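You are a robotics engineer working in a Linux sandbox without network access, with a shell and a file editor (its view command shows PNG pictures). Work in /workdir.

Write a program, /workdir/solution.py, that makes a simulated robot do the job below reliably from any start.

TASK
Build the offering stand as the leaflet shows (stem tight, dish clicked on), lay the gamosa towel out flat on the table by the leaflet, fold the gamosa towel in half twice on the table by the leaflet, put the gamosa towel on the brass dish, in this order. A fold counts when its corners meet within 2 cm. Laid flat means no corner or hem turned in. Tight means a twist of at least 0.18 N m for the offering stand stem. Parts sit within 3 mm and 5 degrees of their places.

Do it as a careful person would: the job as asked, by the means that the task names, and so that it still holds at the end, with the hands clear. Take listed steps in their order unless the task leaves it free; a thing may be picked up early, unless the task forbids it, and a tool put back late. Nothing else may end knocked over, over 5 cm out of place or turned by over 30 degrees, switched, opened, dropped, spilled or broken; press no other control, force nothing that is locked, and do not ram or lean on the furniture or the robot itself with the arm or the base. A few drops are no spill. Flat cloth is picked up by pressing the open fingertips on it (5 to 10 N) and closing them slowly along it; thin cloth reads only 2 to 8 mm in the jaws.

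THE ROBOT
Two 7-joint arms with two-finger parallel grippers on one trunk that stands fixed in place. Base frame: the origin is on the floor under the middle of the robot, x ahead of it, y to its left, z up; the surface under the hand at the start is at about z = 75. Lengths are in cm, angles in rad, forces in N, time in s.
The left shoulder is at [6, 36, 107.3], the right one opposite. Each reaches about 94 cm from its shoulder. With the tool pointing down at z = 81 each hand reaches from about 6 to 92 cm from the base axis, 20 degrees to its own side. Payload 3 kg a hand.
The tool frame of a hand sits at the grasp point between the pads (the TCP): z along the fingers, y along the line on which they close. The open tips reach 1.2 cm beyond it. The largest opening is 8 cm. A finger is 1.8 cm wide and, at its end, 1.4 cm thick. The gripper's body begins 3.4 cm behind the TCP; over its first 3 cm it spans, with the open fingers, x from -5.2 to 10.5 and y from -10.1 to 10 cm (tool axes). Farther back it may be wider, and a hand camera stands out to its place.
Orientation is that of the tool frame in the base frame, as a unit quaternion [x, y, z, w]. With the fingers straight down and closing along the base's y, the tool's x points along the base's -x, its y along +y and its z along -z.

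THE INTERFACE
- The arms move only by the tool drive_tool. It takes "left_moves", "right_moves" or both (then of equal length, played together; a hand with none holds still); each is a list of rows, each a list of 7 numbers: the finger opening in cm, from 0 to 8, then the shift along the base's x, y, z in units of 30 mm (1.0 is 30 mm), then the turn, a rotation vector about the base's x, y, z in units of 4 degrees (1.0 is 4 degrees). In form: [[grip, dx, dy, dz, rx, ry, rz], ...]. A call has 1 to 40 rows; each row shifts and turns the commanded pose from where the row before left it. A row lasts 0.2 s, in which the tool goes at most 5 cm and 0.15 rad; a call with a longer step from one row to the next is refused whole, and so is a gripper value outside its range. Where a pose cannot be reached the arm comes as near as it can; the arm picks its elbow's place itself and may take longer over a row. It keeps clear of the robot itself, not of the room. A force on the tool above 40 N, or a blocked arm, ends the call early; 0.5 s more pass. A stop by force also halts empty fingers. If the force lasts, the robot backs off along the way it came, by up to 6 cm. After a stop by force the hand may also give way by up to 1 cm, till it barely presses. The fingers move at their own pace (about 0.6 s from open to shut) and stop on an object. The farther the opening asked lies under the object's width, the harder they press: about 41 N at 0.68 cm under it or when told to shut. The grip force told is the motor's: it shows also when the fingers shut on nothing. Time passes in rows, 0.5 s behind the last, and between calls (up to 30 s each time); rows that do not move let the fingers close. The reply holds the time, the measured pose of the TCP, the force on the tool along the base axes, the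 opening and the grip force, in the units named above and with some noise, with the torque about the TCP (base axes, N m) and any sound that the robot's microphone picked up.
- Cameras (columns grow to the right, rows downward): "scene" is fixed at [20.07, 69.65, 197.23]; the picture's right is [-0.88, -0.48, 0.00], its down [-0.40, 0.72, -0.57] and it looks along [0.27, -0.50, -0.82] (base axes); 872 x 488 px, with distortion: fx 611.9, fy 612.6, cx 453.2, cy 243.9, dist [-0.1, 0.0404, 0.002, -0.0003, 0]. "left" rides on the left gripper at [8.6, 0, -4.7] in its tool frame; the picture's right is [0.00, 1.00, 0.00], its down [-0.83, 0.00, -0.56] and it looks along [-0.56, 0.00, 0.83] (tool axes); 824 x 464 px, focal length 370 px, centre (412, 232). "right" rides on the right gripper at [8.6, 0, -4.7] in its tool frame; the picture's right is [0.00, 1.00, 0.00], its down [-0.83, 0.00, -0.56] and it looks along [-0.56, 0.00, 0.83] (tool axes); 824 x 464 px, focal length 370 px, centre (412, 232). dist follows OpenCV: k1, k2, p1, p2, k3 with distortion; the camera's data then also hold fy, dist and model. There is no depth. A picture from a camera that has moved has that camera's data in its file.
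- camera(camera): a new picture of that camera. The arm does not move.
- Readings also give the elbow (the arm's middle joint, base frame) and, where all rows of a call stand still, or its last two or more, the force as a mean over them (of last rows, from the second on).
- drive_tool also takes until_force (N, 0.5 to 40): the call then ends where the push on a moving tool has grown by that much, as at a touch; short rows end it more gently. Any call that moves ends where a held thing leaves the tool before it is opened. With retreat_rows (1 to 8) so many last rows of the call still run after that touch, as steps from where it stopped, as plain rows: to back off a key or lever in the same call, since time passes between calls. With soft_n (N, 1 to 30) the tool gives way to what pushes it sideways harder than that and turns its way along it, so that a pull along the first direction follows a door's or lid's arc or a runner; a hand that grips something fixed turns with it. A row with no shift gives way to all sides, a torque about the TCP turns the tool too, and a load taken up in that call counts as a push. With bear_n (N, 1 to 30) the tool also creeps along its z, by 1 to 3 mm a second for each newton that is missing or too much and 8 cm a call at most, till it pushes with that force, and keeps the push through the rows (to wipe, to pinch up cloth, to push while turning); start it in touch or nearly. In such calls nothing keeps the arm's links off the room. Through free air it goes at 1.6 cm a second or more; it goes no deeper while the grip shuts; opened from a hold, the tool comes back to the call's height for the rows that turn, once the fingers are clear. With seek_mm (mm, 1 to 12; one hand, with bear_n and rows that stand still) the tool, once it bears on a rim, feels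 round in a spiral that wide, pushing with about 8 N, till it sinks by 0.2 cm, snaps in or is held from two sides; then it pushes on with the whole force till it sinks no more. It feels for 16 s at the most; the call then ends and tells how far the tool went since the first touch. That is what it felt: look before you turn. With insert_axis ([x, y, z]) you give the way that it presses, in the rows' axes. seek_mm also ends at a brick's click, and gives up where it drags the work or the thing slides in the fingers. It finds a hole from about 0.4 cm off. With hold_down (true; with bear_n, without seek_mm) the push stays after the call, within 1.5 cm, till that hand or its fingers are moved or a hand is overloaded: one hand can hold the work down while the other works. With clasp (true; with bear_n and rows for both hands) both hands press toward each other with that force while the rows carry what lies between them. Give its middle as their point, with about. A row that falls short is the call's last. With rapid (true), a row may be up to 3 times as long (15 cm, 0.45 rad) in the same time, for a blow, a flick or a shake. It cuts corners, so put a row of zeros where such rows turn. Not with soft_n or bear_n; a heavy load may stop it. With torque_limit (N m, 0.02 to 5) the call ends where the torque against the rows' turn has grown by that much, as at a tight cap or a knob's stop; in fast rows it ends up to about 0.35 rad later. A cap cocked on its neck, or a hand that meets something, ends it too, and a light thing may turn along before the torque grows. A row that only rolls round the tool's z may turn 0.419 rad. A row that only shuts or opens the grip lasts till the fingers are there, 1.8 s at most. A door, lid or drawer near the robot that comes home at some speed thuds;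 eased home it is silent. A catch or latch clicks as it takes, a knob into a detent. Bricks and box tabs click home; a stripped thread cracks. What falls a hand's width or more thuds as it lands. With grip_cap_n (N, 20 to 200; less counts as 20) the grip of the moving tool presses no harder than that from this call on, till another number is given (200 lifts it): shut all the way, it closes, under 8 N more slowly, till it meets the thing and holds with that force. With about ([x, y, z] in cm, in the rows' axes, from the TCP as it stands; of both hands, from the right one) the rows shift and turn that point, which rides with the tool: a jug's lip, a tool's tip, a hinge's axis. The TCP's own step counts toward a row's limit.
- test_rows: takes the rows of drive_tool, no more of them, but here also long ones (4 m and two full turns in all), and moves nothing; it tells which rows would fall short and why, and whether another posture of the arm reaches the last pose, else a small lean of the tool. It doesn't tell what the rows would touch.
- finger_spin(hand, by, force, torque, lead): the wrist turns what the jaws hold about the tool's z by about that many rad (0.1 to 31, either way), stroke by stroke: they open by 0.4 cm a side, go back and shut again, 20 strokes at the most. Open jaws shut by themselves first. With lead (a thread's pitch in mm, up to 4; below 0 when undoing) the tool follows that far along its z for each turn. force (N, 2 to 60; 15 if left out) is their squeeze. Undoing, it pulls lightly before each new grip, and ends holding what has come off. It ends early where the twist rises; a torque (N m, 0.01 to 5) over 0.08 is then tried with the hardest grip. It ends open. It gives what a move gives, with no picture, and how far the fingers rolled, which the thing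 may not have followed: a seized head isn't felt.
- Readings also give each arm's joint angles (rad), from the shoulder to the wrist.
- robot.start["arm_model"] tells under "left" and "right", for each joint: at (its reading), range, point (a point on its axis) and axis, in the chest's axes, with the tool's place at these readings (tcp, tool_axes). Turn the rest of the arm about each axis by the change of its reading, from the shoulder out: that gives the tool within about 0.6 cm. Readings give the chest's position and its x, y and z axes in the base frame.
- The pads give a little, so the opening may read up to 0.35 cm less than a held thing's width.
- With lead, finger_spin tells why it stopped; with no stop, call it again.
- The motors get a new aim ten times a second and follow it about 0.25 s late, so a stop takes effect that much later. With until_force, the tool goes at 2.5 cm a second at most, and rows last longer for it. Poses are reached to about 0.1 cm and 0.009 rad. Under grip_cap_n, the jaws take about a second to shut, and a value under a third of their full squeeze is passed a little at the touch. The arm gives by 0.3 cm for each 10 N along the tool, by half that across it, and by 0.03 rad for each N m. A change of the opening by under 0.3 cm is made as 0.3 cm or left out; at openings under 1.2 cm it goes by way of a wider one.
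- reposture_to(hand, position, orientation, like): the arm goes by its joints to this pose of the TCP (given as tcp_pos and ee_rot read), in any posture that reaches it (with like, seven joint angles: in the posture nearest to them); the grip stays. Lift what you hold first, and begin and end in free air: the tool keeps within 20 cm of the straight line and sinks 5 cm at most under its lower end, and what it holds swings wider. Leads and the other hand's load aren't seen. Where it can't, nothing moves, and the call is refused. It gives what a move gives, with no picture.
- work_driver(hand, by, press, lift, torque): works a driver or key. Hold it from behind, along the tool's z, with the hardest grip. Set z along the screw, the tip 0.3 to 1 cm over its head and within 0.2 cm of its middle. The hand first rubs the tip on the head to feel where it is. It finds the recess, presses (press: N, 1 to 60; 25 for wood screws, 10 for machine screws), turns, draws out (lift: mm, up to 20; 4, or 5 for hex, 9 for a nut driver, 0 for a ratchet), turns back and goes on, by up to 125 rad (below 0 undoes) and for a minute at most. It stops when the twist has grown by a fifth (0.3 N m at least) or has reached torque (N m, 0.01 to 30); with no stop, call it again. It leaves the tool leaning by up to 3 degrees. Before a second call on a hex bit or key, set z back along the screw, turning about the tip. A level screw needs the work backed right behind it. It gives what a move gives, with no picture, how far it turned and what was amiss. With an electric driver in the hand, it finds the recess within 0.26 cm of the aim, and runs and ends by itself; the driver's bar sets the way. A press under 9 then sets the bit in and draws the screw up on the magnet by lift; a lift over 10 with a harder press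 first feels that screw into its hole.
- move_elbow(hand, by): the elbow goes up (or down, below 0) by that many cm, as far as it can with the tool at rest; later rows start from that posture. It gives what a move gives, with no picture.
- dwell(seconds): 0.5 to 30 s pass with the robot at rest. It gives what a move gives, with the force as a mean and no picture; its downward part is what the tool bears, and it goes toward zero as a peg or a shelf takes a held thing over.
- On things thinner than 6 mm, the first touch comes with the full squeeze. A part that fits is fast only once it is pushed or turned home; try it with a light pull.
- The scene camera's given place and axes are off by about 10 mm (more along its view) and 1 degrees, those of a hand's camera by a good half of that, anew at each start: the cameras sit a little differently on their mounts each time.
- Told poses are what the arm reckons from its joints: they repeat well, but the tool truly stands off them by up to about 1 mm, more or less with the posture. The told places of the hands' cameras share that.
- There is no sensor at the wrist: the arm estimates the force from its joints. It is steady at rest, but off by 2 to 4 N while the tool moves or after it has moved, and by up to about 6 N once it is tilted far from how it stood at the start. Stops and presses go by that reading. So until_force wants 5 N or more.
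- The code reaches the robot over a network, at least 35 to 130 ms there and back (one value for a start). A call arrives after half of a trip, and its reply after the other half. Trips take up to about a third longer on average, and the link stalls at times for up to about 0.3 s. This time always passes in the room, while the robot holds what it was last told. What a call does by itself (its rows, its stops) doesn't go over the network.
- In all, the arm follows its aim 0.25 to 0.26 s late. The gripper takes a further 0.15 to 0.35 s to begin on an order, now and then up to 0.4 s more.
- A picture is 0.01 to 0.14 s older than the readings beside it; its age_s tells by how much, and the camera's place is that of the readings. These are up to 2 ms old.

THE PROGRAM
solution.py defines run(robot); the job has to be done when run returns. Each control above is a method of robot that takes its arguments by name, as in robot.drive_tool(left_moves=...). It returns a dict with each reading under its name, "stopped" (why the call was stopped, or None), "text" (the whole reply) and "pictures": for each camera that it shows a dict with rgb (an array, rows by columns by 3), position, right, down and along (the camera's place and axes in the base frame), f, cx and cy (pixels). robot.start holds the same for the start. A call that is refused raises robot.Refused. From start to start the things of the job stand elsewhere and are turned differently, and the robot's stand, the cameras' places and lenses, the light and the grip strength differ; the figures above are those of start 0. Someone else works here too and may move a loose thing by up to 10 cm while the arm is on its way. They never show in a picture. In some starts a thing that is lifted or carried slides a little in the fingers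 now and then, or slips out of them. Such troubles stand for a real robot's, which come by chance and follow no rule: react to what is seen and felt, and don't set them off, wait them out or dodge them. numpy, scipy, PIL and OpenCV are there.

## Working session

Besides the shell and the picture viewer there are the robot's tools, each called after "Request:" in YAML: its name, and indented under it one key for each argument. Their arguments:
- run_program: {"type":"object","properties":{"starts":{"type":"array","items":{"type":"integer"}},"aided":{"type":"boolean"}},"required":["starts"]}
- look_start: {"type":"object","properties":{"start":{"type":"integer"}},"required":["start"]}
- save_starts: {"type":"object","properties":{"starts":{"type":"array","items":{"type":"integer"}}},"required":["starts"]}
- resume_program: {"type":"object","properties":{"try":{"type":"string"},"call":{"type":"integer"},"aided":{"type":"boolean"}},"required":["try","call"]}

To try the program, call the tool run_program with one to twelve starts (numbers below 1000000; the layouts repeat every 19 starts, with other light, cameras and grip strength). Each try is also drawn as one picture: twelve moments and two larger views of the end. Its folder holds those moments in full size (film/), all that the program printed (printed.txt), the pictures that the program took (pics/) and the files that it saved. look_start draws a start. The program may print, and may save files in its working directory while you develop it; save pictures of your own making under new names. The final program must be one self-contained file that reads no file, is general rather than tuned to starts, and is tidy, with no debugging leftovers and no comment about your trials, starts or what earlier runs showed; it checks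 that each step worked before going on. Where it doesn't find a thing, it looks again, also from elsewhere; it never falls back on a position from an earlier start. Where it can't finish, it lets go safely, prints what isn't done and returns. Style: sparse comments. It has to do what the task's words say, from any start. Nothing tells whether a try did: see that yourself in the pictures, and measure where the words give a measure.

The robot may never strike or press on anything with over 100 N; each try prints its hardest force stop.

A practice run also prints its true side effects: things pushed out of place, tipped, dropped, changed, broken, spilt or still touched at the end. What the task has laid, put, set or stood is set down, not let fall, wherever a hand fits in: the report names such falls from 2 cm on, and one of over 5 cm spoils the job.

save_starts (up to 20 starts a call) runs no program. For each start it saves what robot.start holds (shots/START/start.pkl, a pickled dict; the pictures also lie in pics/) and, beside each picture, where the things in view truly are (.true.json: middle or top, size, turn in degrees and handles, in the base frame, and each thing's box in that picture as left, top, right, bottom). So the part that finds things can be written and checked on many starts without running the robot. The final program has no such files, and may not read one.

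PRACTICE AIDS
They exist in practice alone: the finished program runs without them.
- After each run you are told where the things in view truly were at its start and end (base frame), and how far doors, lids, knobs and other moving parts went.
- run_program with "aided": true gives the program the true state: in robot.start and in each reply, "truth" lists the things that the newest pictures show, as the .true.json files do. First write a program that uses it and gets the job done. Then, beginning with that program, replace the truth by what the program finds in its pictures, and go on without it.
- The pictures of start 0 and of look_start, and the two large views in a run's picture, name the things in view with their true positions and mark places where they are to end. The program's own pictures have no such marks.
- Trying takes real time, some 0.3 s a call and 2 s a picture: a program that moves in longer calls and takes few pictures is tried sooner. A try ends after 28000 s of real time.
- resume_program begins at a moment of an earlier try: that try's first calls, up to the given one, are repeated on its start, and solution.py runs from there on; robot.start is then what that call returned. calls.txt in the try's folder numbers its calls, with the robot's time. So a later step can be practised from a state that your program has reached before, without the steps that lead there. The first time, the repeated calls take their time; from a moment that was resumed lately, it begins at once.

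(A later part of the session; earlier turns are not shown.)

```bash
cd /workdir/dev; head -c 29000 src/g_towel.py
```

```text
def gaze(hand, place, height, yaw=0.0):
    """A picture of a place on the table from above, or from as far out as the arm reaches."""
    for back in range(0, 40, 3):
        pose = viewpoint(at(place - back * heading(yaw), TABLE + height), yaw, rad(10) + math.atan2(back, height))
        if hand.stretch(pose) < 68:
            break
    hand.grip = 8
    hand.move(*hand.way_to(pose, 0))
    return hand.look()


class Towel:
    """Lays the towel flat with a long hem toward the robot, folds it twice and puts it on the dish."""
    LENGTH, WIDTH = 41.2, 26.3
    DOUBLED, PACKET = np.array([20.6, 26.3]), np.array([20.6, 13.2])
    FLAP, SLANT, SHY = 4.1, rad(44), rad(14)

    def __init__(self, rig, dish):
        self.rig, self.dish = rig, dish
        rig.dish = dish
        self.left, self.right = rig.hands
        self.middle = np.array([max(16.5, self.left.shoulder[0] + 42), min(17, self.right.shoulder[1] + 74)])
        self.tolerance = 0

    def go(self, hand, *way, **options):
        return hand.move(*(hand.reaching(pose) for pose in way), **options)

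    def together(self, pairs, **options):
        """Moves both hands through pairs of poses, raised where a leaning gripper would graze the table."""
        ways = {hand: [] for hand in self.rig.hands}
        for pair in pairs:
            points = np.vstack([hand_points(pose, 0) for pose in pair.values()])
            lowest = points[points[:, 0] > -1, 2].min()
            for hand, pose in pair.items():
                ways[hand].append(pose.moved(UP * max(TABLE + 0.4 - lowest, 0)))
        self.rig.move(ways, **options)
        self.holding(*ways)

    def carry(self, middles, span, **options):
        """Moves the hands side by side along a way of their middle, their cameras turned outward."""
        self.together([{hand: hand.reaching(Pose(middle + [0, hand.side * span / 2, 0], -hand.side * rad(45)), 70, least=23)
                        for hand in self.rig.hands} for middle in np.array(middles)], **options)

    def in_line(self, middle, apart, splay=rad(10)):
        """Poses for the right hand and the left one beyond it, leaning so as to keep the wrists apart."""
        out = unit(apart)
        far = self.left.reaching(Pose(middle + at(apart, 0) / 2, angle_of(out), (0, -splay)), 70, out)
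        near = self.right.reaching(Pose(middle - at(apart, 0) / 2, far.yaw, (far.lean @ out + rad(18)) * out + (0, splay / 2)), 70.5)
        return {self.right: near, self.left: far}

    def holding(self, *hands):
        if min(hand.gap for hand in hands) < 0.08:
            raise Trouble('the cloth is not in the fingers')

    def pinch(self, poses, force=7):
        """Presses open fingertips on the cloth under their poses and closes them along it; tells whether that held."""
        for hand, pose in poses.items():
            hand.grip = 4.4
            hand.move(pose, step=2.5)
            hand.settle(pose)
            hand.touch(-6 * UP, force=6, step=0.4)
            hand.grip = 0
        with suppress(Bump):
            self.rig.drive({hand: [[grip] + [0.0] * 6 for grip in (4.4, 4.4, 4.4, 4.4, 3.3, 2.3, 1.3, 0.0, 0.0)] for hand in poses}, bear_n=force)
        with suppress(Trouble):
            self.rig.move({hand: [hand.pose.moved(2.5 * UP)] for hand in poses}, step=1)
        return all(hand.gap > 0.13 for hand in poses)

    def clear(self, pose):
        """Whether a hand on the table under a pose stays clear of the leaflet and the dish."""
        points = hand_points(pose.level(TABLE + TIP), 5)
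        return ((points[:, 0] < LEAFLET - 1 + 0.3 * (points[:, 2] - TABLE)).all()
                and min(self.rig.headroom(pose.level(z), 5) for z in range(76, 92, 3)) > 1.2)

    def fits(self, hand, pose):
        """Whether a hand can pinch the cloth under a pose."""
        return (pose.pos[0] > 2.5 and abs(pose.pos[1]) < HALF_WIDTH - 2.5 and 20 < hand.stretch(pose.level(TABLE + TIP)) < 71
                and norm(pose.lean) < rad(32) and self.clear(pose))

    def square_on(self, hand, spot, yaw):
        """A pose with both fingertips on the table at a spot; any lean for the reach is across their line."""
        return hand.reaching(Pose(at(spot, TABLE + TIP), yaw), 70.5, heading(yaw) * np.sign(math.cos(yaw - hand.bearing(spot))))

    def over(self, hand, corner, inset=3.5, height=6):
        spot = corner.tip + inset * corner.inward
        easy = hand.easy_yaw(spot)
        return self.square_on(hand, spot, easy + np.clip(wrap(angle_of(corner.inward) - easy), -rad(158), rad(158))).level(TABLE + height)

    def pinch_corner(self, hand, corner):
        """Takes a corner after a close look, and returns it as that showed it."""
        for inset, force in ((3.5, 8), (3.7, 9), (4.0, 7), (4.4, 10)):
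            hand.grip, above = 8, self.over(hand, corner, inset, 16)
            self.go(hand, *([above.moved([0, 5 * hand.side, 8])] if hand.pos[2] > 97 else [hand.pose.level(max(hand.pos[2], 84))]), above)
            if corner.score:
                corner = Sheet(hand.look(), corner.tip - 12, corner.tip + 12).again(corner)
            if corner.curled:
                hand.grip = 3
                hand.move(self.over(hand, corner, 5.6), self.over(hand, corner, 5.6, 2.1), self.over(hand, corner, inset - 0.5, 2.1), step=1)
            if self.pinch({hand: self.over(hand, corner, inset, 2.1 if corner.curled else 5)}, force):
                return corner
            if not corner.score and inset > 3.5:
                break
        raise Trouble('the corner was not caught')

    def trail(self, yaw, *way):
        """Lets the towel hang from the left hand and draws it out along the table, through places given as y and z."""
        left, x = self.left, min(15, self.left.shoulder[0] + 59)
        self.go(left, left.pose.level(max(left.pos[2], 104)), Pose((x, 6, 124), yaw), Pose((x, -3, 124), yaw), step=3)
        self.rig.call('dwell', seconds=1)
        self.go(left, *(Pose((x, y, z), yaw) for y, z in ((2, 117), *way)), step=2)
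        self.holding(left)

    def turn_out(self, sheet):
        """Lifts the trailing end and lays it away from the robot, which brings the side of the long hem on top."""
        left, right = self.left.pos, self.right
        away = np.linalg.norm(sheet.cloth - left[:2], axis=1)
        end = sheet.cloth[abs(away - away.max() + 3.5) < 0.5].mean(0)
        poses = [self.square_on(right, end, yaw) for yaw in np.linspace(angle_of(left[:2] - end), right.bearing(end), 5)]
        if not self.pinch({right: min(poses, key=lambda pose: max(norm(pose.lean), rad(15))).level(TABLE + 6)}):
            return
        start = Pose(left + unit(np.array([9, end[1], 101]) - left) * (norm(right.pos - left) - 2), rad(90))
        self.go(right, start, step=2.5)
        if right.touch(unit(start.pos - left) * (42.5 - norm(start.pos - left)), force=6, step=0.4):
            right.move(right.pose.moved(unit(left - right.pos)))
        span = norm(right.pos - left)
        self.holding(*self.rig.hands)
        self.go(right, *(Pose((x, left[1] - math.sqrt(span ** 2 - (x - left[0]) ** 2 - (z - left[2]) ** 2), z), rad(90))
                         for x, z in ((7, 98), (14, 91), (21, 84), (26, 79.5))), step=1.5)
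        right.open(7)
        right.move(right.pose.level(96))

    def second_corner(self, yaw):
        """Takes the corner at the other end of the long hem that the left hand holds."""
        self.trail(yaw, (21, 103), (max(39, self.dish[1] + 69), 95))
        for turns_left in (2, 1, 0):
            sheet = Sheet(gaze(self.right, np.array([16, 13]), 34, rad(70)))
            for corner in sheet.corners() + sheet.curled_corners(self.left.pos[:2], -1):
                toward = self.left.pos - at(corner.tip, TABLE)
                if corner.side < 0 and 26 < norm(toward) < 37 and corner.hem @ unit(toward[:2]) > 0.7:
                    return self.pinch_corner(self.right, corner)
            if turns_left:
                self.turn_out(sheet)
        raise Trouble('no second corner showed')

    def tauten(self, most):
        """Draws the hands apart in small steps till the cloth between them is just taut."""
        left, right = self.left, self.right
        apart, pulls = unit(left.pos - right.pos), []
        while norm(left.pos - right.pos) < most and not (pulls and pulls[-1] > pulls[0] + 4.5):
            step = {hand: self.rig.row(0, hand.pose, hand.pose.moved(hand.side * 0.25 * apart)) for hand in self.rig.hands}
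            self.rig.drive({hand: [row] for hand, row in step.items()})
            pulls.append((right.force - left.force) @ apart / 2)
            self.holding(left, right)
        return norm(left.pos - right.pos)

    def let_go(self, grip=7.0):
        """Opens both hands at once, in the air, so that the pleats spring flat."""
        for hand in self.rig.hands:
            hand.grip = grip
        self.rig.drive({hand: [[grip] + [0.0] * 6] * 2 for hand in self.rig.hands})

    def withdraw(self):
        self.rig.move({hand: [hand.reaching(hand.pose.moved([0, hand.side * aside, 0]).level(z), 71)
                              for aside, z in ((0, 86), (1, 97), (6 - 3 * hand.side, 104))] for hand in self.rig.hands})
        self.right.park()

    def drag(self, strokes, grip, turn=0.0):
        """Presses fingertips on the cloth and draws it along; each hand has a start and an end on the table."""
        ways = {}
        for hand, (start, end) in strokes.items():
            poses = [self.square_on(hand, spot, hand.bearing(end) + part * turn) for spot, part in ((start, -0.5), (end, 0.5))]
            lean = max(norm(pose.lean) for pose in poses)
            ways[hand] = [Pose(pose.pos, pose.yaw, lean * heading(pose.yaw)) for pose in poses]
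            hand.grip = grip
        self.rig.move({hand: [hand.reaching(pose, 70.5) for pose in hand.way_to(first.level(TABLE + 3.5), max(hand.pos[2], 83))] for hand, (first, _) in ways.items()})
        for hand in ways:
            hand.touch(-4 * UP, force=6, step=0.4)
        self.rig.move({hand: [last.level(hand.pos[2])] for hand, (_, last) in ways.items()}, step=0.6, turn=0.04, bear_n=7)

    def lay(self, sure):
        """Lays the towel down till the held hem is past the table's edge, where its pleats fall open, and slides it back.

        A towel that may be held amiss could slide off there, and is let go on the table. Tells whether the hem's length was right.
        """
        hands, y = self.rig.hands, self.middle[1] + 1
        far = next((x for x in np.arange(34.5, 24, -1.5)
                    if all(norm(hand.reaching(Pose((x, y + 19 * hand.side, 103), 0), 70).lean) < rad(46) for hand in hands)), 24)
        self.carry([(self.middle[0], y + 2, 106)], min(norm(self.left.pos - self.right.pos) - 2, 33), step=2.5)
        span = self.tauten(39.5) - 0.6
        fitting = 33 < span < 38.5
        sure = sure and fitting and max(hand.gap for hand in hands) < 0.38
        near = -4 if sure else 6
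        self.carry([(far, y, 103.2)], span, step=2)
        self.rig.call('dwell', seconds=1)
        self.carry([(far + part * (near - far), y, z) for part, z in ((0.2, 99.8), (0.84, 80.5), (1, 78.5))], span, step=1.5)
        self.let_go()
        if sure:
            self.drag({hand: (np.array([12.5, y + 14 * hand.side]), self.middle + [8, 1 + 14.3 * hand.side]) for hand in hands}, 4.4)
        self.withdraw()
        return fitting

    def smooth(self, tips):
        """Presses the two near corners flat and draws the hem between them straight."""
        along = unit(tips[0] - tips[1])
        pull = (self.LENGTH - norm(tips[0] - tips[1])) / 2 + 0.5
        spots = {hand: tip - 2.3 * (left_of(along) + hand.side * along) for hand, tip in zip(self.rig.hands, tips)}
        self.drag({hand: (spot, spot + hand.side * pull * along) for hand, spot in spots.items()}, 0)
        self.withdraw()

    def unbend(self, corner):
        """Sweeps a dog-ear outward with a fingertip and presses it flat."""
        options = [(hand, hand.reaching(Pose(at(corner.tip, TABLE + 3), hand.easy_yaw(corner.tip) + rad(turn))))
                   for hand in self.rig.hands for turn in (0, 30, -30, 60, -60, 90, -90)]
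        hand, pose = min(options, key=lambda option: norm(option[1].lean) + 2 * (not self.clear(option[1])))
        inner, outer, press = (pose.moved(at(inset * corner.inward - TIP * pose.rot[:2, 2], 0)) for inset in (5.5, -1, 1.6))
        hand.grip = 0
        self.go(hand, *hand.way_to(inner, max(hand.pos[2], 83)))
        hand.touch(-4 * UP)
        z = hand.pos[2] + 0.45
        hand.move(inner.level(z), outer.level(z), outer, press, step=1)
        hand.touch(-4 * UP, force=8)
        hand.stay(4)
        hand.park()

    def drop_off(self, *hands):
        """Sets down what the hands hold, away from the table's edges."""
        middle = np.mean([hand.pos for hand in hands], 0)
        shift = at(np.clip(middle[:2], (12, 4), (22, 32)), 80) - middle
        self.rig.move({hand: [hand.reaching(Pose(hand.pos + shift * [1, 1, down], hand.pose.yaw)) for down in (0.5, 1)] for hand in hands}, step=2)
        self.let_go()

    def take_anywhere(self, hand, sheet, level, usable):
        """Pinches the towel as far out as is usable."""
        spots = sheet.points[cv2.erode(sheet.mask.astype(np.uint8), disc(5)) > 0][::30]
        poses = [Pose(at(spot, level + 8), hand.easy_yaw(spot) + rad(45) * hand.side) for spot in spots]
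        poses = sorted(filter(usable, poses), key=lambda pose: -norm(pose.pos[:2] - sheet.cloth.mean(0)))
        for pose in poses[:40:10]:
            self.go(hand, *hand.way_to(pose, level + 14))
            if self.pinch({hand: pose}):
                return True
        return False

    def fetch(self):
        """Brings the towel back from the dish or from the right side of the table."""
        hand = self.right
        self.left.park()
        view = gaze(hand, self.dish + [-6, 8], 50)
        if not (self.take_anywhere(hand, Sheet(view, self.dish - 17, self.dish + 17, DISH_FLOOR + 0.4), DISH_FLOOR,
                                   lambda pose: norm(pose.pos[:2] - self.dish) < 9.5)
                or self.take_anywhere(hand, Sheet(view, (-2, -HALF_WIDTH), (LEAFLET, 20)), TABLE, lambda pose: self.fits(hand, pose))):
            raise Trouble('the towel was not found within reach')
        self.go(hand, hand.pose.level(hand.pos[2] + 22), Pose((15, 8, 112), 0), step=2)
        self.drop_off(hand)
        hand.park()

    def shuffle(self, sheet, corners, attempt):
        """Draws the towel out anew, so that other corners may show."""
        if corners and attempt % 5:
            self.pinch_corner(self.left, corners[0])
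        elif not self.take_anywhere(self.left, sheet, TABLE, lambda pose: self.fits(self.left, pose)):
            return self.fetch()
        self.trail(rad((0, -90, -180)[attempt % 3]), (21, 100), (37, 79.5))
        self.let_go()

    def unfurl(self, sheet, corners, attempt, afresh):
        """Takes the two corners of a long hem and lays the towel out by them; tells whether other corners should be next."""
        known = (corners or sheet.corners(0.4)[:1]) + sheet.hem_corners((-1, 0) if afresh else (1, 0))
        known += [tip for tip in sheet.outer_tip() if all(norm(tip.tip - corner.tip) > 4 for corner in known)]
        lefts, rights = ([corner for corner in known if corner.side == hand.side and self.fits(hand, self.over(hand, corner))] for hand in self.rig.hands)
        pairs = [(a, b) for a in lefts for b in rights if 28 < a.tip[1] - b.tip[1] < 44 and not afresh
                 and min(a.hem @ unit(b.tip - a.tip), b.hem @ unit(a.tip - b.tip)) > 0.8]
        if pairs:
            for hand, corner in zip(self.rig.hands, pairs[0]):
                self.pinch_corner(hand, corner)
            self.lay(True)
            return True
        if lefts:
            first = self.pinch_corner(self.left, max(lefts, key=lambda corner: corner.tip[0]) if afresh else lefts[0])
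            second = self.second_corner(rad((0, 30, -30)[attempt % 3]))
            return not self.lay(min(first.score, second.score) > 0 and not second.curled)
        self.shuffle(sheet, [corner for corner in known if self.fits(self.left, self.over(self.left, corner))], attempt)
        return False

    def flat_corners(self, sheet, corners):
        """The four corners from near left round to far left, if the towel lies flat with a long hem toward the robot."""
        quad = [corner for direction in ((-1, 1), (-1, -1), (1, -1), (1, 1)) for corner in corners
                if norm(corner.tip - sheet.tip(direction)) < 1.5]
        if len(quad) == 4:
            tips, inner = (np.array([corner.tip + inset * corner.inward for corner in quad]) for inset in (0, 2))
            sides = np.roll(tips, -1, 0) - tips
            if ((abs(np.linalg.norm(sides, axis=1) - [self.LENGTH, self.WIDTH] * 2) < [3.5, 1.5, 1.5, 1.5]).all() and abs(sides[0, 0]) < 6
                    and sheet.amount(sheet.mask, np.linspace(inner, np.roll(inner, -1, 0), 40)).min() > 0.5):
                return quad
        return []

    def spread(self):
        smoothed = relaid = False
        for attempt in range(18):
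            try:
                sheet = Sheet(gaze(self.left, self.middle - [1, 0], 48), (-4, -14))
                corners = sheet.corners()
                quad = self.flat_corners(sheet, corners)
                tips = [corner.tip for corner in quad]
                miss = self.LENGTH - norm(tips[0] - tips[1]) if quad else math.inf
                ears = [corner for corner in quad if not smoothed and sheet.bluntness(corner) > corner.score - 0.42]
                if miss < (1.2 if smoothed else 0.5) and not ears:
                    return sheet, tips
                smoothed = bool(quad) and not smoothed
                for corner in ears:
                    self.unbend(corner)
                if smoothed and miss >= 0.5:
                    self.smooth(tips)
                elif not smoothed:
                    afresh, relaid = relaid, False
                    relaid = self.unfurl(sheet, corners, attempt, afresh)
            except Trouble as trouble:
                print(f'Could not lay the towel flat: {trouble}.')
                self.recover()
        raise Stuck('lay the towel flat')

    def recover(self):
        holders = [hand for hand in self.rig.hands if hand.grip == 0 and hand.gap > 0.08]
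        self.retire(*(hand for hand in self.rig.hands if hand not in holders))
        with suppress(Trouble):
            if self.right in holders and norm(self.right.pos[:2] - self.dish) < 14:
                self.go(self.right, Pose(at(self.dish, DISH_FLOOR + 4), self.right.pose.yaw), step=2)
            elif holders and max(hand.pos[2] for hand in holders) > TABLE + 6:
                self.drop_off(*holders)
        self.let_go()
        self.retire(*holders)

    def retire(self, *hands):
        """Takes empty hands up and apart, out from under the table's edge first, and parks them."""
        for hand in hands:
            hand.grip, pose = 6, hand.pose
            if pose.pos[2] < 100:
                with suppress(Trouble):
                    back = pose.moved([-3 * (pose.pos[0] < 1), 0, 0])
                    hand.move(back, back.moved([0, 3 * hand.side, 0]).level(max(pose.pos[2] + 3, 85)), step=2)
        for hand in hands:
            with suppress(Trouble):
                hand.park()

    def check(self, tips, what):
        miss = max(norm(a - b) for a, b in itertools.combinations(tips, 2))
        if miss > self.tolerance:
            raise Trouble(f'the corners {what} are {miss:.1f} cm apart')

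    def fold_across(self, sheet, tips):
        """Lifts the towel by the middles of its long hems, so that the halves hang together, and drags it down again.

        The drag ends low over the table, which draws the upper layer level with the lower one.
        """
        left, right = self.rig.hands
        across = unit(tips[2] + tips[3] - tips[0] - tips[1])
        near, far = sheet.hem_middle(tips[:2], across), sheet.hem_middle(tips[2:], -across)
        along = unit(tips[0] - tips[1])
        middle = (near + far) / 2 - 0.45 * along
        poses = self.in_line(at(middle, TABLE + 4), far - near - 5.6 * across + (0.3 - 0.36 * (far - near) @ along) * along, 0)
        self.go(left, poses[left].moved([0, 18, 0]).level(108))
        left.flare()
        right.bias += at(near - Sheet(gaze(right, near - [0, 4], 34)).hem_middle(tips[:2], across), 0)
        self.go(right, poses[right].moved([0, -15, 0]).level(105))
        self.rig.move({hand: [hand.reaching(pose.moved([0, 8 * hand.side, 3]))] for hand, pose in poses.items()})
        if not self.pinch(poses):
            raise Trouble('the middle of the towel was not caught')
        apart = (left.pos - right.pos)[:2]
        x, square = self.middle[0], np.array([norm(apart), 0])
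        self.together([self.in_line(at(middle, 98), apart), self.in_line((x, -5, 98), square)], step=1.2)
        self.rig.call('dwell', seconds=1)
        self.together([self.in_line((x, y, z), square) for y, z in
                       ((-4, 95.5), (3, 92), (11, 86), (18.5, 81), (22, 77.2), (24, 76.8), (22.5, 79.5))], step=1.2)
        self.let_go(4)
        self.withdraw()
        return Corner.facing((x - self.WIDTH / 2, 4), 0)

    def pair(self, sheet, hem, end):
        """Checks a corner of the first fold and tells how far the lower layer shows; if hidden, it is as much shorter as the top one is longer."""
        outer, top = sheet.stack(hem, end)
        hidden = 2 * max((sheet.edge(top + 3 * end, hem) - outer) @ hem - 20.5, 0) * ((top - outer) @ hem < 0.5)
        self.check([top, outer + hidden * hem], 'of the first fold')
        return np.array([hem, end]) @ (top - outer)

    def folded(self, hand, corner, size, level=TABLE):
        """The top corner of the folded towel where it is expected, and the picture's map of it."""
        middle = corner.middle(size)
        sheet = Sheet(gaze(hand, middle - [2, 3], level - TABLE + 17 + 0.7 * size[1]), middle - 19, middle + 19, level + 0.3)
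        return sheet.top_corner(corner.end), sheet

    def draw_out(self, corner, size, press, angle, goal):
        """Draws the folded towel round, pressing at a spot, till its corners stand out over the table's edge."""
        for _ in range(3):
            turn = angle - angle_of(corner.end)
            target = Corner.facing(goal, angle)
            self.drag({self.left: (corner.spot(press), target.spot(press))}, 8, turn)
            self.left.move(self.left.pose.moved(6 * UP))
            corner, sheet = self.folded(self.left, target, size)
            if abs(corner.tip[0] - goal[0]) < 0.6 and abs(angle - angle_of(corner.end)) < rad(12):
                return corner, sheet
        raise Trouble('the towel did not slide to the edge')

    def clamp_way(self, spot, pointing):
        under = Pose(at(spot, TABLE - 0.3), pointing + rad(90), heading(pointing) * self.SLANT)
        back = under.moved(at(-3.2 * heading(pointing), 0))
        return under.moved([5, -6, 24]), back.moved(8 * UP), back, under, under.moved(3 * UP)

    def free_pointing(self, y):
        """The first direction in which the right hand can point at the table's edge without meeting the robot's body."""
        for pointing in map(rad, (-30, -44, -58)):
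            if self.right.can(*self.clamp_way(np.array([-1.8, y]), pointing)):
                break
        return pointing

    def clamp(self, corner, inset, pointing, least):
        """Takes overhanging corners by their faces: the lower finger comes under them and lifts them against the upper one."""
        hand, inward = self.right, corner.spot(inset) - corner.tip
        room = 1.87 * math.cos(pointing) - 0.9 * abs(math.sin(pointing)) - 0.8 - corner.tip[0]
        way = self.clamp_way(corner.tip + inward * min(room / inward[0], 1), pointing)
        hand.grip = 7.5
        hand.move(*way[:2])
        hand.move(*way[2:], step=0.8)
        hand.open(0)
        hand.stay(2)
        if hand.gap < least:
            raise Trouble('not all layers are in the fingers')

    def scoop(self, edge, inward):
        """Takes a hem with the left hand: the inner finger pins it while the outer one comes in from the bare table."""
        def pose(gap):
            return Pose(at(edge + inward * (self.FLAP - gap / 2), TABLE + 3), angle_of(inward) - math.pi / 2,
                        inward * (0.01 + 0.15 / (max(gap, 1.3) + 1.4)) - self.SHY * left_of(inward))

        hand, gaps = self.left, (*np.linspace(self.FLAP + 0.4, 1.3, 4).tolist(), 0.0)
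        hand.grip, start = gaps[0], pose(gaps[0])
        self.go(hand, start.moved([0, 6, 12]), start.moved(3 * UP))
        hand.settle(start)
        hand.touch(-3 * UP)
        for before, gap in zip(gaps, gaps[1:]):
            half = self.rig.row(gap, pose(before), pose(before).toward(pose(gap), 0.5))
            with suppress(Trouble):
                self.rig.drive({hand: [half] * 2 + [[gap] + [0.0] * 6] * (1 if gap else 3)}, bear_n=8)
        hand.grip = 0
        hand.move(hand.pose.moved(2 * UP), step=1)
        self.holding(hand)

    def take_hem(self, corner):
        """Takes the near hem of the doubled towel, the right hand at its corners and the left one at the crease."""
        corner, sheet = self.folded(self.left, corner, self.DOUBLED)
        self.pair(sheet, corner.hem, -corner.end)
        beyond = self.pair(sheet, corner.hem, corner.end)
        pointing = self.free_pointing(corner.tip[1])
        goal = np.array([0.5 * Corner.facing((0, 0), pointing).spot(beyond)[0] - 3.35, corner.tip[1]])
        for tries_left in (2, 1, 0):
            try:
                corner, sheet = self.draw_out(corner, self.DOUBLED, (8, 16), pointing, goal)
                edge = sheet.edge(corner.spot((17.9, 3)), -corner.end)
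                self.go(self.left, Pose(at(edge + [0, 14], 100), rad(-90)))
                self.left.flare()
                self.clamp(corner, (2.4, 2.4), angle_of(corner.end), 0.17)
                self.scoop(edge, corner.end)
                return corner
            except Trouble:
                if not tries_left:
                    raise
                self.recover()
                corner, _ = self.folded(self.left, corner, self.DOUBLED)

    def slung(self, place, angle, slope, span, shy):
        hem, ahead, slope = heading(rad(angle)), heading(rad(angle - 90)), rad(slope)
        near = self.right.reaching(Pose(place, rad(angle), ahead * np.clip(slope, 0, self.SLANT)), 70)
        far = place + at(span * hem, 0) + 0.4 * at(ahead * math.sin(slope), -math.cos(slope))
        far = self.left.reaching(Pose(far, rad(angle - 180), -shy * hem), 70)
        return {hand: pose.moved(-TIP * pose.rot[:, 2]) for hand, pose in ((self.right, near), (self.left, far))}

    def sling(self, stations, span, **options):
        """Moves the held hem through stations: the right fingertips' place, the heading of the hem and the slope of the cloth."""
        for extra in (0, 10, 20, 0):
            pairs = [self.slung(*station, span, self.SHY + rad(extra)) for station in stations]
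            if self.rig.can({hand: [pair[hand] for pair in pairs] for hand in self.rig.hands}):
                break
        self.together(pairs, **options)

    def fold_along(self, corner):
        """Lifts the doubled towel by its near hem, drags the far half into its place and brings the hem back onto it.

        The far hem is drawn in over the table's edge, so that it cannot turn under.
        """
        left, right = self.rig.hands
        corner = self.take_hem(corner)
        y, angle = 3, math.degrees(angle_of(corner.hem))
        span = (left.pos + TIP * left.rot[:, 2] - right.pos)[:2] @ corner.hem
        self.sling([(at(right.pos[:2] + 4 * corner.end, 85), 0.8 * angle + 18, 22), ((4, y + 1, 96), 0.3 * angle + 63, 0), ((-2.2, y, 101), 90, 0)],
                   span, step=1.5, turn=0.1)
        self.rig.call('dwell', seconds=0.5)
        self.sling([((x, y, z), 90, slope) for x, z, slope in ((-2.2, 97.8, 0), (3, 97.2, 0), (9, 94, -15), (17, 87, -40), (23, 79.5, -70),
                                                               (25.5, 76.4, -85), (28, 76.2, -90), (25.5, 80, -60), (19, 84, 0))], span, step=1.2)
        lower = Sheet(right.look(), (0.5, y - 12), (16, y + 4), TABLE + 0.25).stack(np.array([0, 1]), np.array([1, 0]))
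        goal = np.mean(lower, 0) + [3.3, 1.8]
        self.sling([(at(goal + [4, 0], 81), 90, 55), (at(goal, 77.6), 90, 80)], span, step=1)
        left.open(7)
        self.go(left, left.pose.moved([0, 2, 8]))
        right.open(2)
        right.move(right.pose.moved([-4, 0, 1]), step=1)
        self.withdraw()
        corner, _ = self.folded(left, Corner.facing(lower[0], 0), self.PACKET)
        self.check([*lower, corner.tip], 'of the second fold')
        return corner

    def offer(self, corner):
        """Takes the packet by its corners, lets it hang with its mid
```

```bash
cd /workdir/dev; tail -c +29001 src/g_towel.py
```

```text
dle under them and draws it over the rim onto the dish."""
        hand, (x, y) = self.right, self.dish
        pointing = self.free_pointing(6)
        corner, _ = self.draw_out(corner, self.PACKET, self.PACKET / 2, rad(-62), np.array([-3.6, 6]))
        self.left.park()
        self.clamp(corner, (3.0, 2.8), pointing, 0.36)
        start, yaw = hand.pose, rad(160)
        tilt = max(angle_of(corner.middle(self.PACKET) - start.pos[:2]) - pointing - rad(25), 0)
        self.go(hand, start.moved([2, 0, 7]), Pose((9, start.pos[1], 101), start.yaw, -tilt * heading(start.yaw)),
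                Pose((x, y + 28, 113), yaw, -tilt * heading(yaw)), step=1.5, turn=0.1)
        self.holding(hand)
        self.go(hand, *(Pose((x, y + ahead, z), yaw - part * tilt, (part - 1) * tilt * heading(yaw) + rad(lean) * heading(yaw - part * tilt - math.pi / 2))
                        for ahead, z, part, lean in ((12, 110, 0, 0), (2, 103, 0.3, 10), (-6.7, 95, 1, 20))), step=1.2)
        self.holding(hand)
        ahead = heading(yaw - tilt - math.pi / 2)
        hand.open(4)
        hand.move(hand.pose.moved(at(-3 * ahead, 4)), hand.pose.level(106), step=1.5)
        corner, sheet = self.folded(hand, Corner.facing((x, y - 12), rad(35)), self.PACKET, DISH_FLOOR)
        self.check(sheet.stack(corner.hem, corner.end), 'on the dish')
        if norm(corner.middle(self.PACKET) - self.dish) > 6:
            raise Trouble('the packet is not in the middle of the dish')

    def serve(self):
        """Folds are undone and made anew if their corners miss, with more patience at first than later."""
        for self.tolerance in (1.9, 1.9, 2.1, 2.4, 4.0):
            try:
                return self.offer(self.fold_along(self.fold_across(*self.spread())))
            except Trouble as trouble:
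                print(f'Starting over with the towel: {trouble}.')
                self.recover()
        raise Stuck('fold the towel and put it on the dish')
```

```bash
cd /workdir/dev; cat src/e_stand.py
```

```text
def persist(what, step, recover, tries=4):
    trouble = None
    for _ in range(tries):
        try:
            if trouble:
                recover()
            return step()
        except Trouble as error:
            trouble = error
            print(f'Could not {what}: {trouble}.')
    with suppress(Trouble):
        recover()
    raise Stuck(what)


class Stand:
    """Builds the stand with the right hand: foot, petal ring, silver collar, stem, dish."""
    SEAT, ROD_TOP, STEM_TOP, DISH_BASE = 81.4, 85.7, 91.2, 90.05
    HANG = rad(40)

    def __init__(self, rig):
        self.rig, self.hand = rig, rig.right
        self.dish = Part('dish', brass, [(16.26, 3.5), (15.41, 3.32), (14.53, 1.5), (9.9, 1.38), (4.92, 1.41)], 13.5)
        self.foot = Part('foot', brass, [(7.48, 0.65), (6.75, 1.2)], 7.5)
        self.collar = Part('silver collar', silver, [(2.7, 1.3), (0.52, 2.0)], 2.7)
        self.stem = Stem('stem', brass, [(2.7, 6.5)], 2.7)
        self.ring = Part('petal ring', brass, [(2.7, 0.9), (0.52, 1.2)], 2.7)
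        self.loose = [self.dish, self.foot, self.collar, self.stem, self.ring]
        self.held = None
        self.swings = itertools.cycle([(0, -0.4, 0.4, -0.9, -1.5), (-0.9, -1.5), (0.4, 0.9)])

    def build(self, views):
        self.rig.left.park()
        self.spot_all(views)
        for what, step in (('put the petal ring on the rod', lambda: self.thread(self.ring, 0.0)),
                           ('put the silver collar on the rod', lambda: self.thread(self.collar, 1.2)),
                           ('put the stem on the rod', self.place_stem),
                           ('screw the stem tight', self.tighten),
                           ('click the dish on', self.mount_dish)):
            persist(what, step, self.recover, 6)

    def others(self, part):
        return [other for other in self.loose if other is not part and other.place is not None]

    def spot_all(self, views):
        for index, part in enumerate(self.loose):
            known = [other for other in self.loose[:index] if other.place is not None]
            score, place, axis = spot_part(views, part, known, (0, -HALF_WIDTH), (LEAFLET + 8, HALF_WIDTH), 0.25)
            part.place, part.axis = (place, axis) if score > 0.3 else (None, None)

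    def sweep(self):
        self.spot_all([overhead(self.hand, np.array(place), 38) for place in ((26, -30), (8, -30), (12, -10), (22, 4))])

    def find(self, part, yaw=None):
        """Looks at a part from straight above, following it if it is no longer where it was."""
        for _ in range(5):
            if part.place is None:
                self.sweep()
                if part.place is None:
                    break
            view = overhead(self.hand, part.place, max(26, 22 + 1.2 * part.radius), yaw)
            for reach in (2, 13):
                score, place, axis = spot_part([view], part, self.others(part), part.place - reach, part.place + reach,
                                               0.12 if part.radius < 4 else 0.25)
                if score > (0.75 if part is self.stem else 0.4):
                    break
            if axis is None and place is not None:
                base, strength = fit_rims(view, part.rims, at(place, TABLE), 0.7)
                place, score = base[:2], score * (strength > 0.55)
            part.place, part.axis = (place, axis) if score > 0.35 else (None, None)
            if part.place is not None and norm(place - view.eye[:2]) < 2.5:
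                return
        raise Trouble(f'the {part.name} was not found')

    def clearance(self, pose, grip, target=None):
        """How far the hand stays from the leaflet and from all parts but the target."""
        points = hand_points(pose, grip)
        shapes = {self.foot: ((7.5, 1.3), (5.5, 3.2), (4, 4.8), (2.7, 16.5)), self.dish: ((16.3, 3.5),), self.stem: ((3.9, 6.6),)}
        gaps = [np.maximum(LEAFLET + 0.3 * (points[:, 2] - TABLE) - points[:, 0], abs(points[:, 1]) - 22)]
        for part in self.others(target):
            distance = np.linalg.norm(points[:, :2] - part.place, axis=1)
            gaps += [np.maximum(distance - radius, points[:, 2] - TABLE - top) for radius, top in shapes.get(part, ((2.7, 2),))]
        return np.min(gaps)

    def top_grasp(self, part, z, grip):
        easy = self.hand.easy_yaw(part.place)
        poses = [Pose(at(part.place, z), easy + rad(turn)) for turn in range(-120, 121, 6)]
        poses.sort(key=lambda pose: 0.3 * abs(pose.yaw - easy) - min(self.clearance(pose, grip, part), 2.5))
        return next((pose for pose in poses[:30:2] if self.hand.can(*self.hand.way_to(pose.moved(-UP), 93))), poses[0])

    def close_on(self, grasp, part, low, high):
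        hand = self.hand
        hand.move(grasp.moved(-3 * grasp.rot[:, 2]), step=2.5)
        if hand.touch(grasp.pos - hand.pos, force=8, step=0.5):
            raise Trouble(f'a finger came down on something at the {part.name}')
        hand.settle(grasp)
        hand.open(0)
        if not low < hand.gap < high:
            hand.open(7.5 if high > 3 else 3)
            raise Trouble(f'the {part.name} was not between the fingers')
        self.held = part

    def release(self, grip, fitted=False):
        if fitted:
            self.loose.remove(self.held)
        self.held = None
        self.hand.open(grip)

    def pick_upright(self, part, z):
        hand = self.hand
        hand.grip = 7.2
        grasp = self.top_grasp(part, z, hand.grip)
        hand.move(*hand.way_to(grasp.level(z + 6.5), 93))
        base, strength = fit_rims(hand.look(), part.rims, at(part.place, TABLE), 1.2)
        if strength < 0.4 or norm(base[:2] - part.place) > 0.6:
            raise Trouble(f'the {part.name} has moved')
        self.close_on(grasp, part, 4.8, 5.7)
        return hand.pos[2] - TABLE

    def holding(self, part):
        if self.hand.gap < 0.2 or (part.radius < 4 and self.hand.gap < 4.6):
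            raise Trouble(f'the {part.name} is no longer in the fingers')

    def follow_foot(self, view, least=0.4):
        base, strength = fit_rims(view, self.foot.rims, at(self.foot.place, TABLE), 1.0)
        if strength > least:
            self.foot.place = base[:2]
        return strength > least

    def over_rod(self, part, hold, z):
        """Carries a part, held that far above its base, till its hole is over the rod."""
        hand = self.hand
        for _ in range(3):
            yaw = wrap(hand.pose.yaw, hand.easy_yaw(self.foot.place))
            hand.move(*hand.way_to(Pose(at(self.foot.place, z), yaw), z), step=2.5)
            self.holding(part)
            view, before = hand.look(), self.foot.place
            if self.follow_foot(view) and norm(self.foot.place - before) < 0.8:
                base, strength = fit_rims(view, part.rims[-1:], hand.pos - hold * UP, 0.8, floor=464)
                offset = base - hand.pos if strength > 0.3 else np.zeros(3)
                return hand.settle(Pose(at(self.foot.place - offset[:2], z), yaw))
            self.find(self.foot)
        raise Trouble('the foot was not where it was seen')

    def lower_onto_rod(self, seat, slack, step):
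        hand = self.hand
        for seek in (5, 10, None):
            hand.touch(UP * (seat - 1.5 - hand.pos[2]), force=6, step=step)
            if hand.pos[2] < seat - 1:
                break
            if hand.pos[2] < seat + slack:
                return
            if seek:
                with suppress(Bump):
                    hand.stay(5, bear_n=8, seek_mm=seek)
                hand.move(hand.pose.moved(0.1 * UP))
        raise Trouble('it did not go onto the rod')

    def thread(self, part, below):
        hand = self.hand
        self.find(self.foot)
        self.find(part)
        hold = self.pick_upright(part, TABLE + 1.5)
        away = unit(part.place - self.dish.place) * np.clip(20.5 - norm(part.place - self.dish.place), 0, 2.5)
        hand.move(hand.pose.moved(at(away, 0.8)), step=1)
        self.over_rod(part, hold, self.ROD_TOP + hold + 0.9)
        self.lower_onto_rod(self.SEAT + below + hold, 0.8, 0.4)
        self.holding(part)
        self.release(7, fitted=True)
        hand.move(hand.pose.level(94))

    def free_spot(self, part, poses_at):
        """The pose at which a held part is set down: clear of the edges and of the other parts, and not far off."""
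        options = []
        for spot in grid((6, -36), (32, 0), 2).reshape(-1, 2):
            room = min(norm(spot - other.place) - other.radius - part.radius for other in self.others(part))
            options += [(min(room, 3) + min(self.clearance(pose, 7, part), 2) - 0.04 * norm(spot - part.place)
                         - 0.3 * max(abs(self.hand.stretch(pose) - 50) - 14, 0), spot, pose)
                        for pose in poses_at(spot) if room > 0]
        return sorted(options, key=lambda option: -option[0])

    def set_down(self, pose):
        hand = self.hand
        hand.move(*hand.way_to(pose.moved(1.5 * UP), hand.pos[2]), step=2.5, turn=0.1)
        hand.touch(-3.5 * UP)
        self.release(7.2)
        hand.move(hand.pose.moved(-5 * hand.rot[:, 2]), step=2)

    def head_grasps(self, axis):
        head = at(self.stem.place + 2.65 * axis, TABLE + 2.7)
        return [Pose(head, wrap(angle_of(side * axis), self.hand.easy_yaw(head)), -axis * rad(lean)) for side, lean in ((-1, 22), (1, 43))]

    def room_for(self, grasp):
        return min(self.clearance(grasp.moved(-back * grasp.rot[:, 2]), 7.6, self.stem) for back in (0, 3, 6))

    def turn_stem(self):
        """Takes the lying stem by its ends and turns it so that the hand has room at its head."""
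        hand, stem = self.hand, self.stem
        easy = hand.easy_yaw(stem.place)
        grasp = max((Pose(at(stem.place, TABLE + 2.9), wrap(angle_of(side * left_of(stem.axis)), easy)) for side in (1, -1)),
                    key=lambda pose: min(self.room_for(pose), 2) - abs(pose.yaw - easy))
        turn = max(np.radians([-60, -45, -30, 30, 45, 60]), key=lambda turn: min(
            self.room_for(Pose(grasp.pos, grasp.yaw + turn)), self.room_for(self.head_grasps(heading(angle_of(stem.axis) + turn))[0])))
        hand.grip = 8
        hand.move(*hand.way_to(grasp.moved(8 * UP), 95))
        self.close_on(grasp, stem, 5.8, 7.0)
        self.set_down(Pose(grasp.pos, grasp.yaw + turn))
        hand.rise(95)

    def raise_stem(self):
        """Takes the lying stem by its head, tips it upright and stands it on the table; tells whether the hand had a way to."""
        hand, stem = self.hand, self.stem
        hand.grip, swings = 7.6, next(self.swings)
        for grasp in filter(lambda grasp: self.room_for(grasp) > -0.9, self.head_grasps(stem.axis)):
            way = hand.way_to(grasp.moved(-8 * grasp.rot[:, 2]), 95)
            for _, spot, upright in self.free_spot(stem, lambda spot: [
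                    Pose(at(spot, TABLE + 5.85), grasp.yaw + turn, heading(angle_of(stem.axis) + turn) * (rad(83.5) - norm(grasp.lean)))
                    for turn in swings])[:48:4]:
                carry = grasp.moved(3 * UP), grasp.to(upright.pos + 2.5 * UP), upright.moved(2.5 * UP)
                if hand.can(*way, grasp, *carry, upright, upright.moved(-6 * upright.rot[:, 2])):
                    hand.move(*way)
                    self.close_on(grasp, stem, 5.0, 5.7)
                    try:
                        hand.move(*carry, step=2, turn=0.1)
                    except Bump:
                        hand.move(hand.pose.moved(3 * UP), grasp.to(hand.pos + 3 * UP), step=2, turn=0.1)
                        self.set_down(grasp)
                        raise
                    self.holding(stem)
                    self.set_down(upright)
                    stem.place, stem.axis = spot, None
                    hand.straighten(spot)
                    return True
        return False

    def place_stem(self):
        hand, stem = self.hand, self.stem
        self.find(stem)
        if stem.axis is not None:
            if not self.raise_stem():
                self.turn_stem()
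            self.find(stem)
            if stem.axis is not None:
                raise Trouble('the stem does not stand yet')
        hold = self.pick_upright(stem, TABLE + 6.0)
        self.over_rod(stem, hold, self.ROD_TOP + hold + 0.8)
        self.lower_onto_rod(self.ROD_TOP - 0.5 + hold, 0.28, 0.2)
        self.holding(stem)
        self.release(6.6, fitted=True)

    def tighten(self):
        """Turns the stem stroke by stroke, bearing down so that the foot stays, till two strokes in a row meet the twist."""
        hand, turned_by, firm = self.hand, 0.0, 0
        if hand.pos[2] > 93:
            self.find(self.foot)
        for _ in range(14):
            hand.grip = 6.8
            z = self.STEM_TOP - 0.5 + 0.5 * ramp(turned_by, 26, 0)
            start = Pose(at(self.foot.place, z), hand.easy_yaw(self.foot.place) + rad(125))
            if firm:
                start.yaw = min(start.yaw, hand.pose.yaw + 0.8)
            hand.move(*hand.way_to(start, z + 2.5)[:2], turn=0.14)
            if not self.follow_foot(hand.look()):
                raise Trouble('the foot has moved')
            hand.touch(at(self.foot.place, z) - hand.pos, force=8, step=0.5)
            hand.settle(start.to(at(self.foot.place, z)))
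            hand.open(0)
            self.holding(self.stem)
            pose = hand.pose
            try:
                reply = hand.move(Pose(pose.pos, pose.yaw - (0.8 if firm else 4.7)), turn=0.1 if firm else 0.3, bear_n=18, torque_limit=0.35)
                firm = firm + 1 if reply['stopped'] else 0
            except Bump:
                firm = 1
            turned_by += pose.yaw - hand.pose.yaw
            hand.open(6.8)
            if firm == 2:
                break
        hand.move(hand.pose.level(self.STEM_TOP + 4))
        hand.grip = 2.0
        hand.move(hand.pose.level(self.STEM_TOP + 2.5))
        hand.touch(-2.5 * UP, step=0.2)
        top = hand.pos[2] - TIP
        hand.move(hand.pose.level(100))
        if firm < 2 or abs(top - self.STEM_TOP) > 0.35:
            raise Trouble('the stem is not down on the collar')

    def rim_grasp(self, base, side, tilt=0.0):
        """The fingers astride the slanting wall of a dish whose other side hangs down by tilt."""
        out = heading(side)
        return Pose(base + turned(at(-tilt * left_of(out), 0)) @ at(15.4 * out, 2.95), side - math.pi / 2, out * (tilt - rad(23)))

    def carry_height(self, side):
        return self.STEM_TOP + 7 + 10 * max(heading(side) @ unit(self.dish.place - self.foot.place), 0)

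    def tipping_way(self, side):
        """Tips the dish up over its far edge and lifts it: held level, it would pry the fingers open."""
        way = []
        for part in np.linspace(0, 1, 5):
            tilt = part * self.HANG
            shift = heading(side) * (14.5 * (math.cos(tilt) - 1) + 2.5 * part) - [1.5 * (part > 0), 0]
            way.append(self.rim_grasp(at(self.dish.place + shift, TABLE + 14.5 * math.sin(tilt)), side, tilt))
        return way + [self.rim_grasp(at(self.dish.place + shift - [2, 0], self.carry_height(side)), side, self.HANG)]

    def levelling_way(self, place, side):
        """Brings the hanging dish down over the stem, level by the time that the stem takes its weight."""
        return [self.rim_grasp(at(place, self.STEM_TOP + height), side, part * self.HANG) for part, height in
                ((1, self.carry_height(side) - self.STEM_TOP), (1, 4), (0.75, 3), (0.5, 2.2), (0.25, 1.4), (0, 0.6), (0, -1.3))]

    def place_dish(self):
        hand, dish, foot = self.hand, self.dish, self.foot
        self.find(foot)
        self.find(dish)
        hand.grip = 3.0
        plans = []
        for first, last in itertools.product(np.radians(np.arange(135, 230, 15)), np.radians(np.arange(120, 250, 15))):
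            up, down = self.tipping_way(first), self.levelling_way(foot.place, last)
            cost = (sum(max(abs(hand.stretch(pose) - 52) - 14, 0) for pose in (up[0], up[-1], down[0], down[-1]))
                    + 3 * abs(first - math.pi) + 2 * abs(last - first) + 10 * max(2 - self.clearance(up[0], 3, dish), 0))
            plans.append((cost, last, up, down))
        for _, side, up, down in sorted(plans, key=lambda plan: plan[0])[:12]:
            way = hand.way_to(up[0].moved(-8 * up[0].rot[:, 2]), 98)
            if hand.can(*way, *up, *down):
                break
        else:
            raise Trouble('the dish is out of reach')
        hand.move(*way)
        base, strength = fit_rims(hand.look(), dish.rims, at(dish.place, TABLE), 1.2)
        if strength < 0.4 or norm(base[:2] - dish.place) > 0.6:
            raise Trouble('the dish has moved')
        self.close_on(up[0], dish, 0.3, 0.9)
        hand.move(*up[1:-1], step=1.5, turn=0.07)
        self.dish_swing()
        hand.move(up[-1], down[0], step=2, turn=0.07)
        down = self.levelling_way(foot.place - self.dish_swing(), side)
        hand.move(*down[1:-1], step=1.5, turn=0.1)
        hand.move(down[-1], step=0.4, until_force=16)
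        self.release(3, fitted=True)
        hand.move(hand.pose.moved(-8 * hand.rot[:, 2]), step=2)

    def dish_swing(self):
        """How far the middle of the held dish has swung aside."""
        self.holding(self.dish)
        pivot, axes = self.hand.pos, self.hand.rot @ turned([rad(-23), 0, 0]) @ [[0, 1, 0], [1, 0, 0], [0, 0, -1]]
        base, _, strength = fit_held_dish(self.hand.look(), self.dish.rims, pivot, pivot - axes @ [15.4, 0, 2.95], axes)
        if strength < 0.3 or self.hand.gap > 1.0:
            raise Trouble('the dish hangs askew in the fingers')
        return (base - pivot) @ axes[:, 1] * axes[:2, 1] * (strength > 0.42)

    def see_dish(self):
        """Whether the dish is seen level on its stem."""
        view = overhead(self.hand, self.foot.place, 46)
        base, strength = fit_rims(view, self.dish.rims, at(self.foot.place, self.DISH_BASE), 1.5)
        if strength > 0.6:
            self.dish.place = self.foot.place = base[:2]
        return strength > 0.6

    def mount_dish(self):
        """Sets the dish on the stem and presses its middle till it clicks."""
        hand, seated = self.hand, self.DISH_BASE + 1.5 + TIP + 0.2
        if self.dish in self.loose:
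            self.place_dish()
        self.see_dish()
        hand.grip = 0
        hand.move(*hand.way_to(Pose(at(self.foot.place, seated + 2.5), hand.easy_yaw(self.foot.place)), 102))
        if not hand.touch(-3.3 * UP, force=6, step=0.2) or hand.pos[2] < seated - 0.4:
            self.loose.append(self.dish)
            raise Trouble('the dish is not on the stem')
        clicked = hand.pos[2] > seated + 0.3 and 'heard' in hand.stay(5, bear_n=12, seek_mm=8)
        clicked = 'heard' in hand.stay(10, bear_n=29) or clicked
        if not clicked:
            hand.move(hand.pose.moved(0.5 * UP))
            clicked = 'heard' in hand.move(hand.pose.moved(-2.5 * UP), step=0.1, until_force=34)
        hand.move(hand.pose.level(102), step=2)
        hand.open(8)
        if not self.see_dish():
            raise Trouble('the dish does not sit level on the stem')
        if not clicked:
            raise Trouble('no click was heard')

    def recover(self):
        """Sets down what the hand still holds, and looks at the parts anew."""
        hand = self.hand
        part, pose = self.held if hand.gap > 0.25 else None, hand.pose
        if part is self.dish:
            self.return_dish()
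        elif part:
            hand.move(pose.level(max(pose.pos[2], 93.5 if part is self.stem else 88.5)), step=2)
            self.set_down(self.free_spot(part, lambda spot: [pose.to(at(spot, TABLE + (6 if part is self.stem else 1.5)))])[0][2])
        self.release(7 if hand.gap > 3.5 else 3)
        hand.rise(102)
        hand.grip = 8
        hand.straighten(np.array([18.0, -24.0]))
        if self.dish in self.loose:
            self.sweep()

    def return_dish(self):
        hand = self.hand
        side = hand.pose.yaw + math.pi / 2
        way = self.tipping_way(side)
        if norm(hand.pos[:2] - way[-1].pos[:2]) > 8 and hand.pos[2] > self.STEM_TOP:
            way = self.tipping_way(np.clip(side, rad(135), rad(210)))
            hand.move(way[-1].to(at(hand.pos, way[-1].pos[2])), way[-1], step=2, turn=0.07)
        hand.move(*[pose for pose in way[:0:-1] if pose.pos[2] < hand.pos[2] + 1], way[0].moved([-1.5, 0, 0.2]), step=1.5, turn=0.07)
        self.release(3)
        hand.move(hand.pose.moved(-6 * hand.rot[:, 2]), step=2)
```

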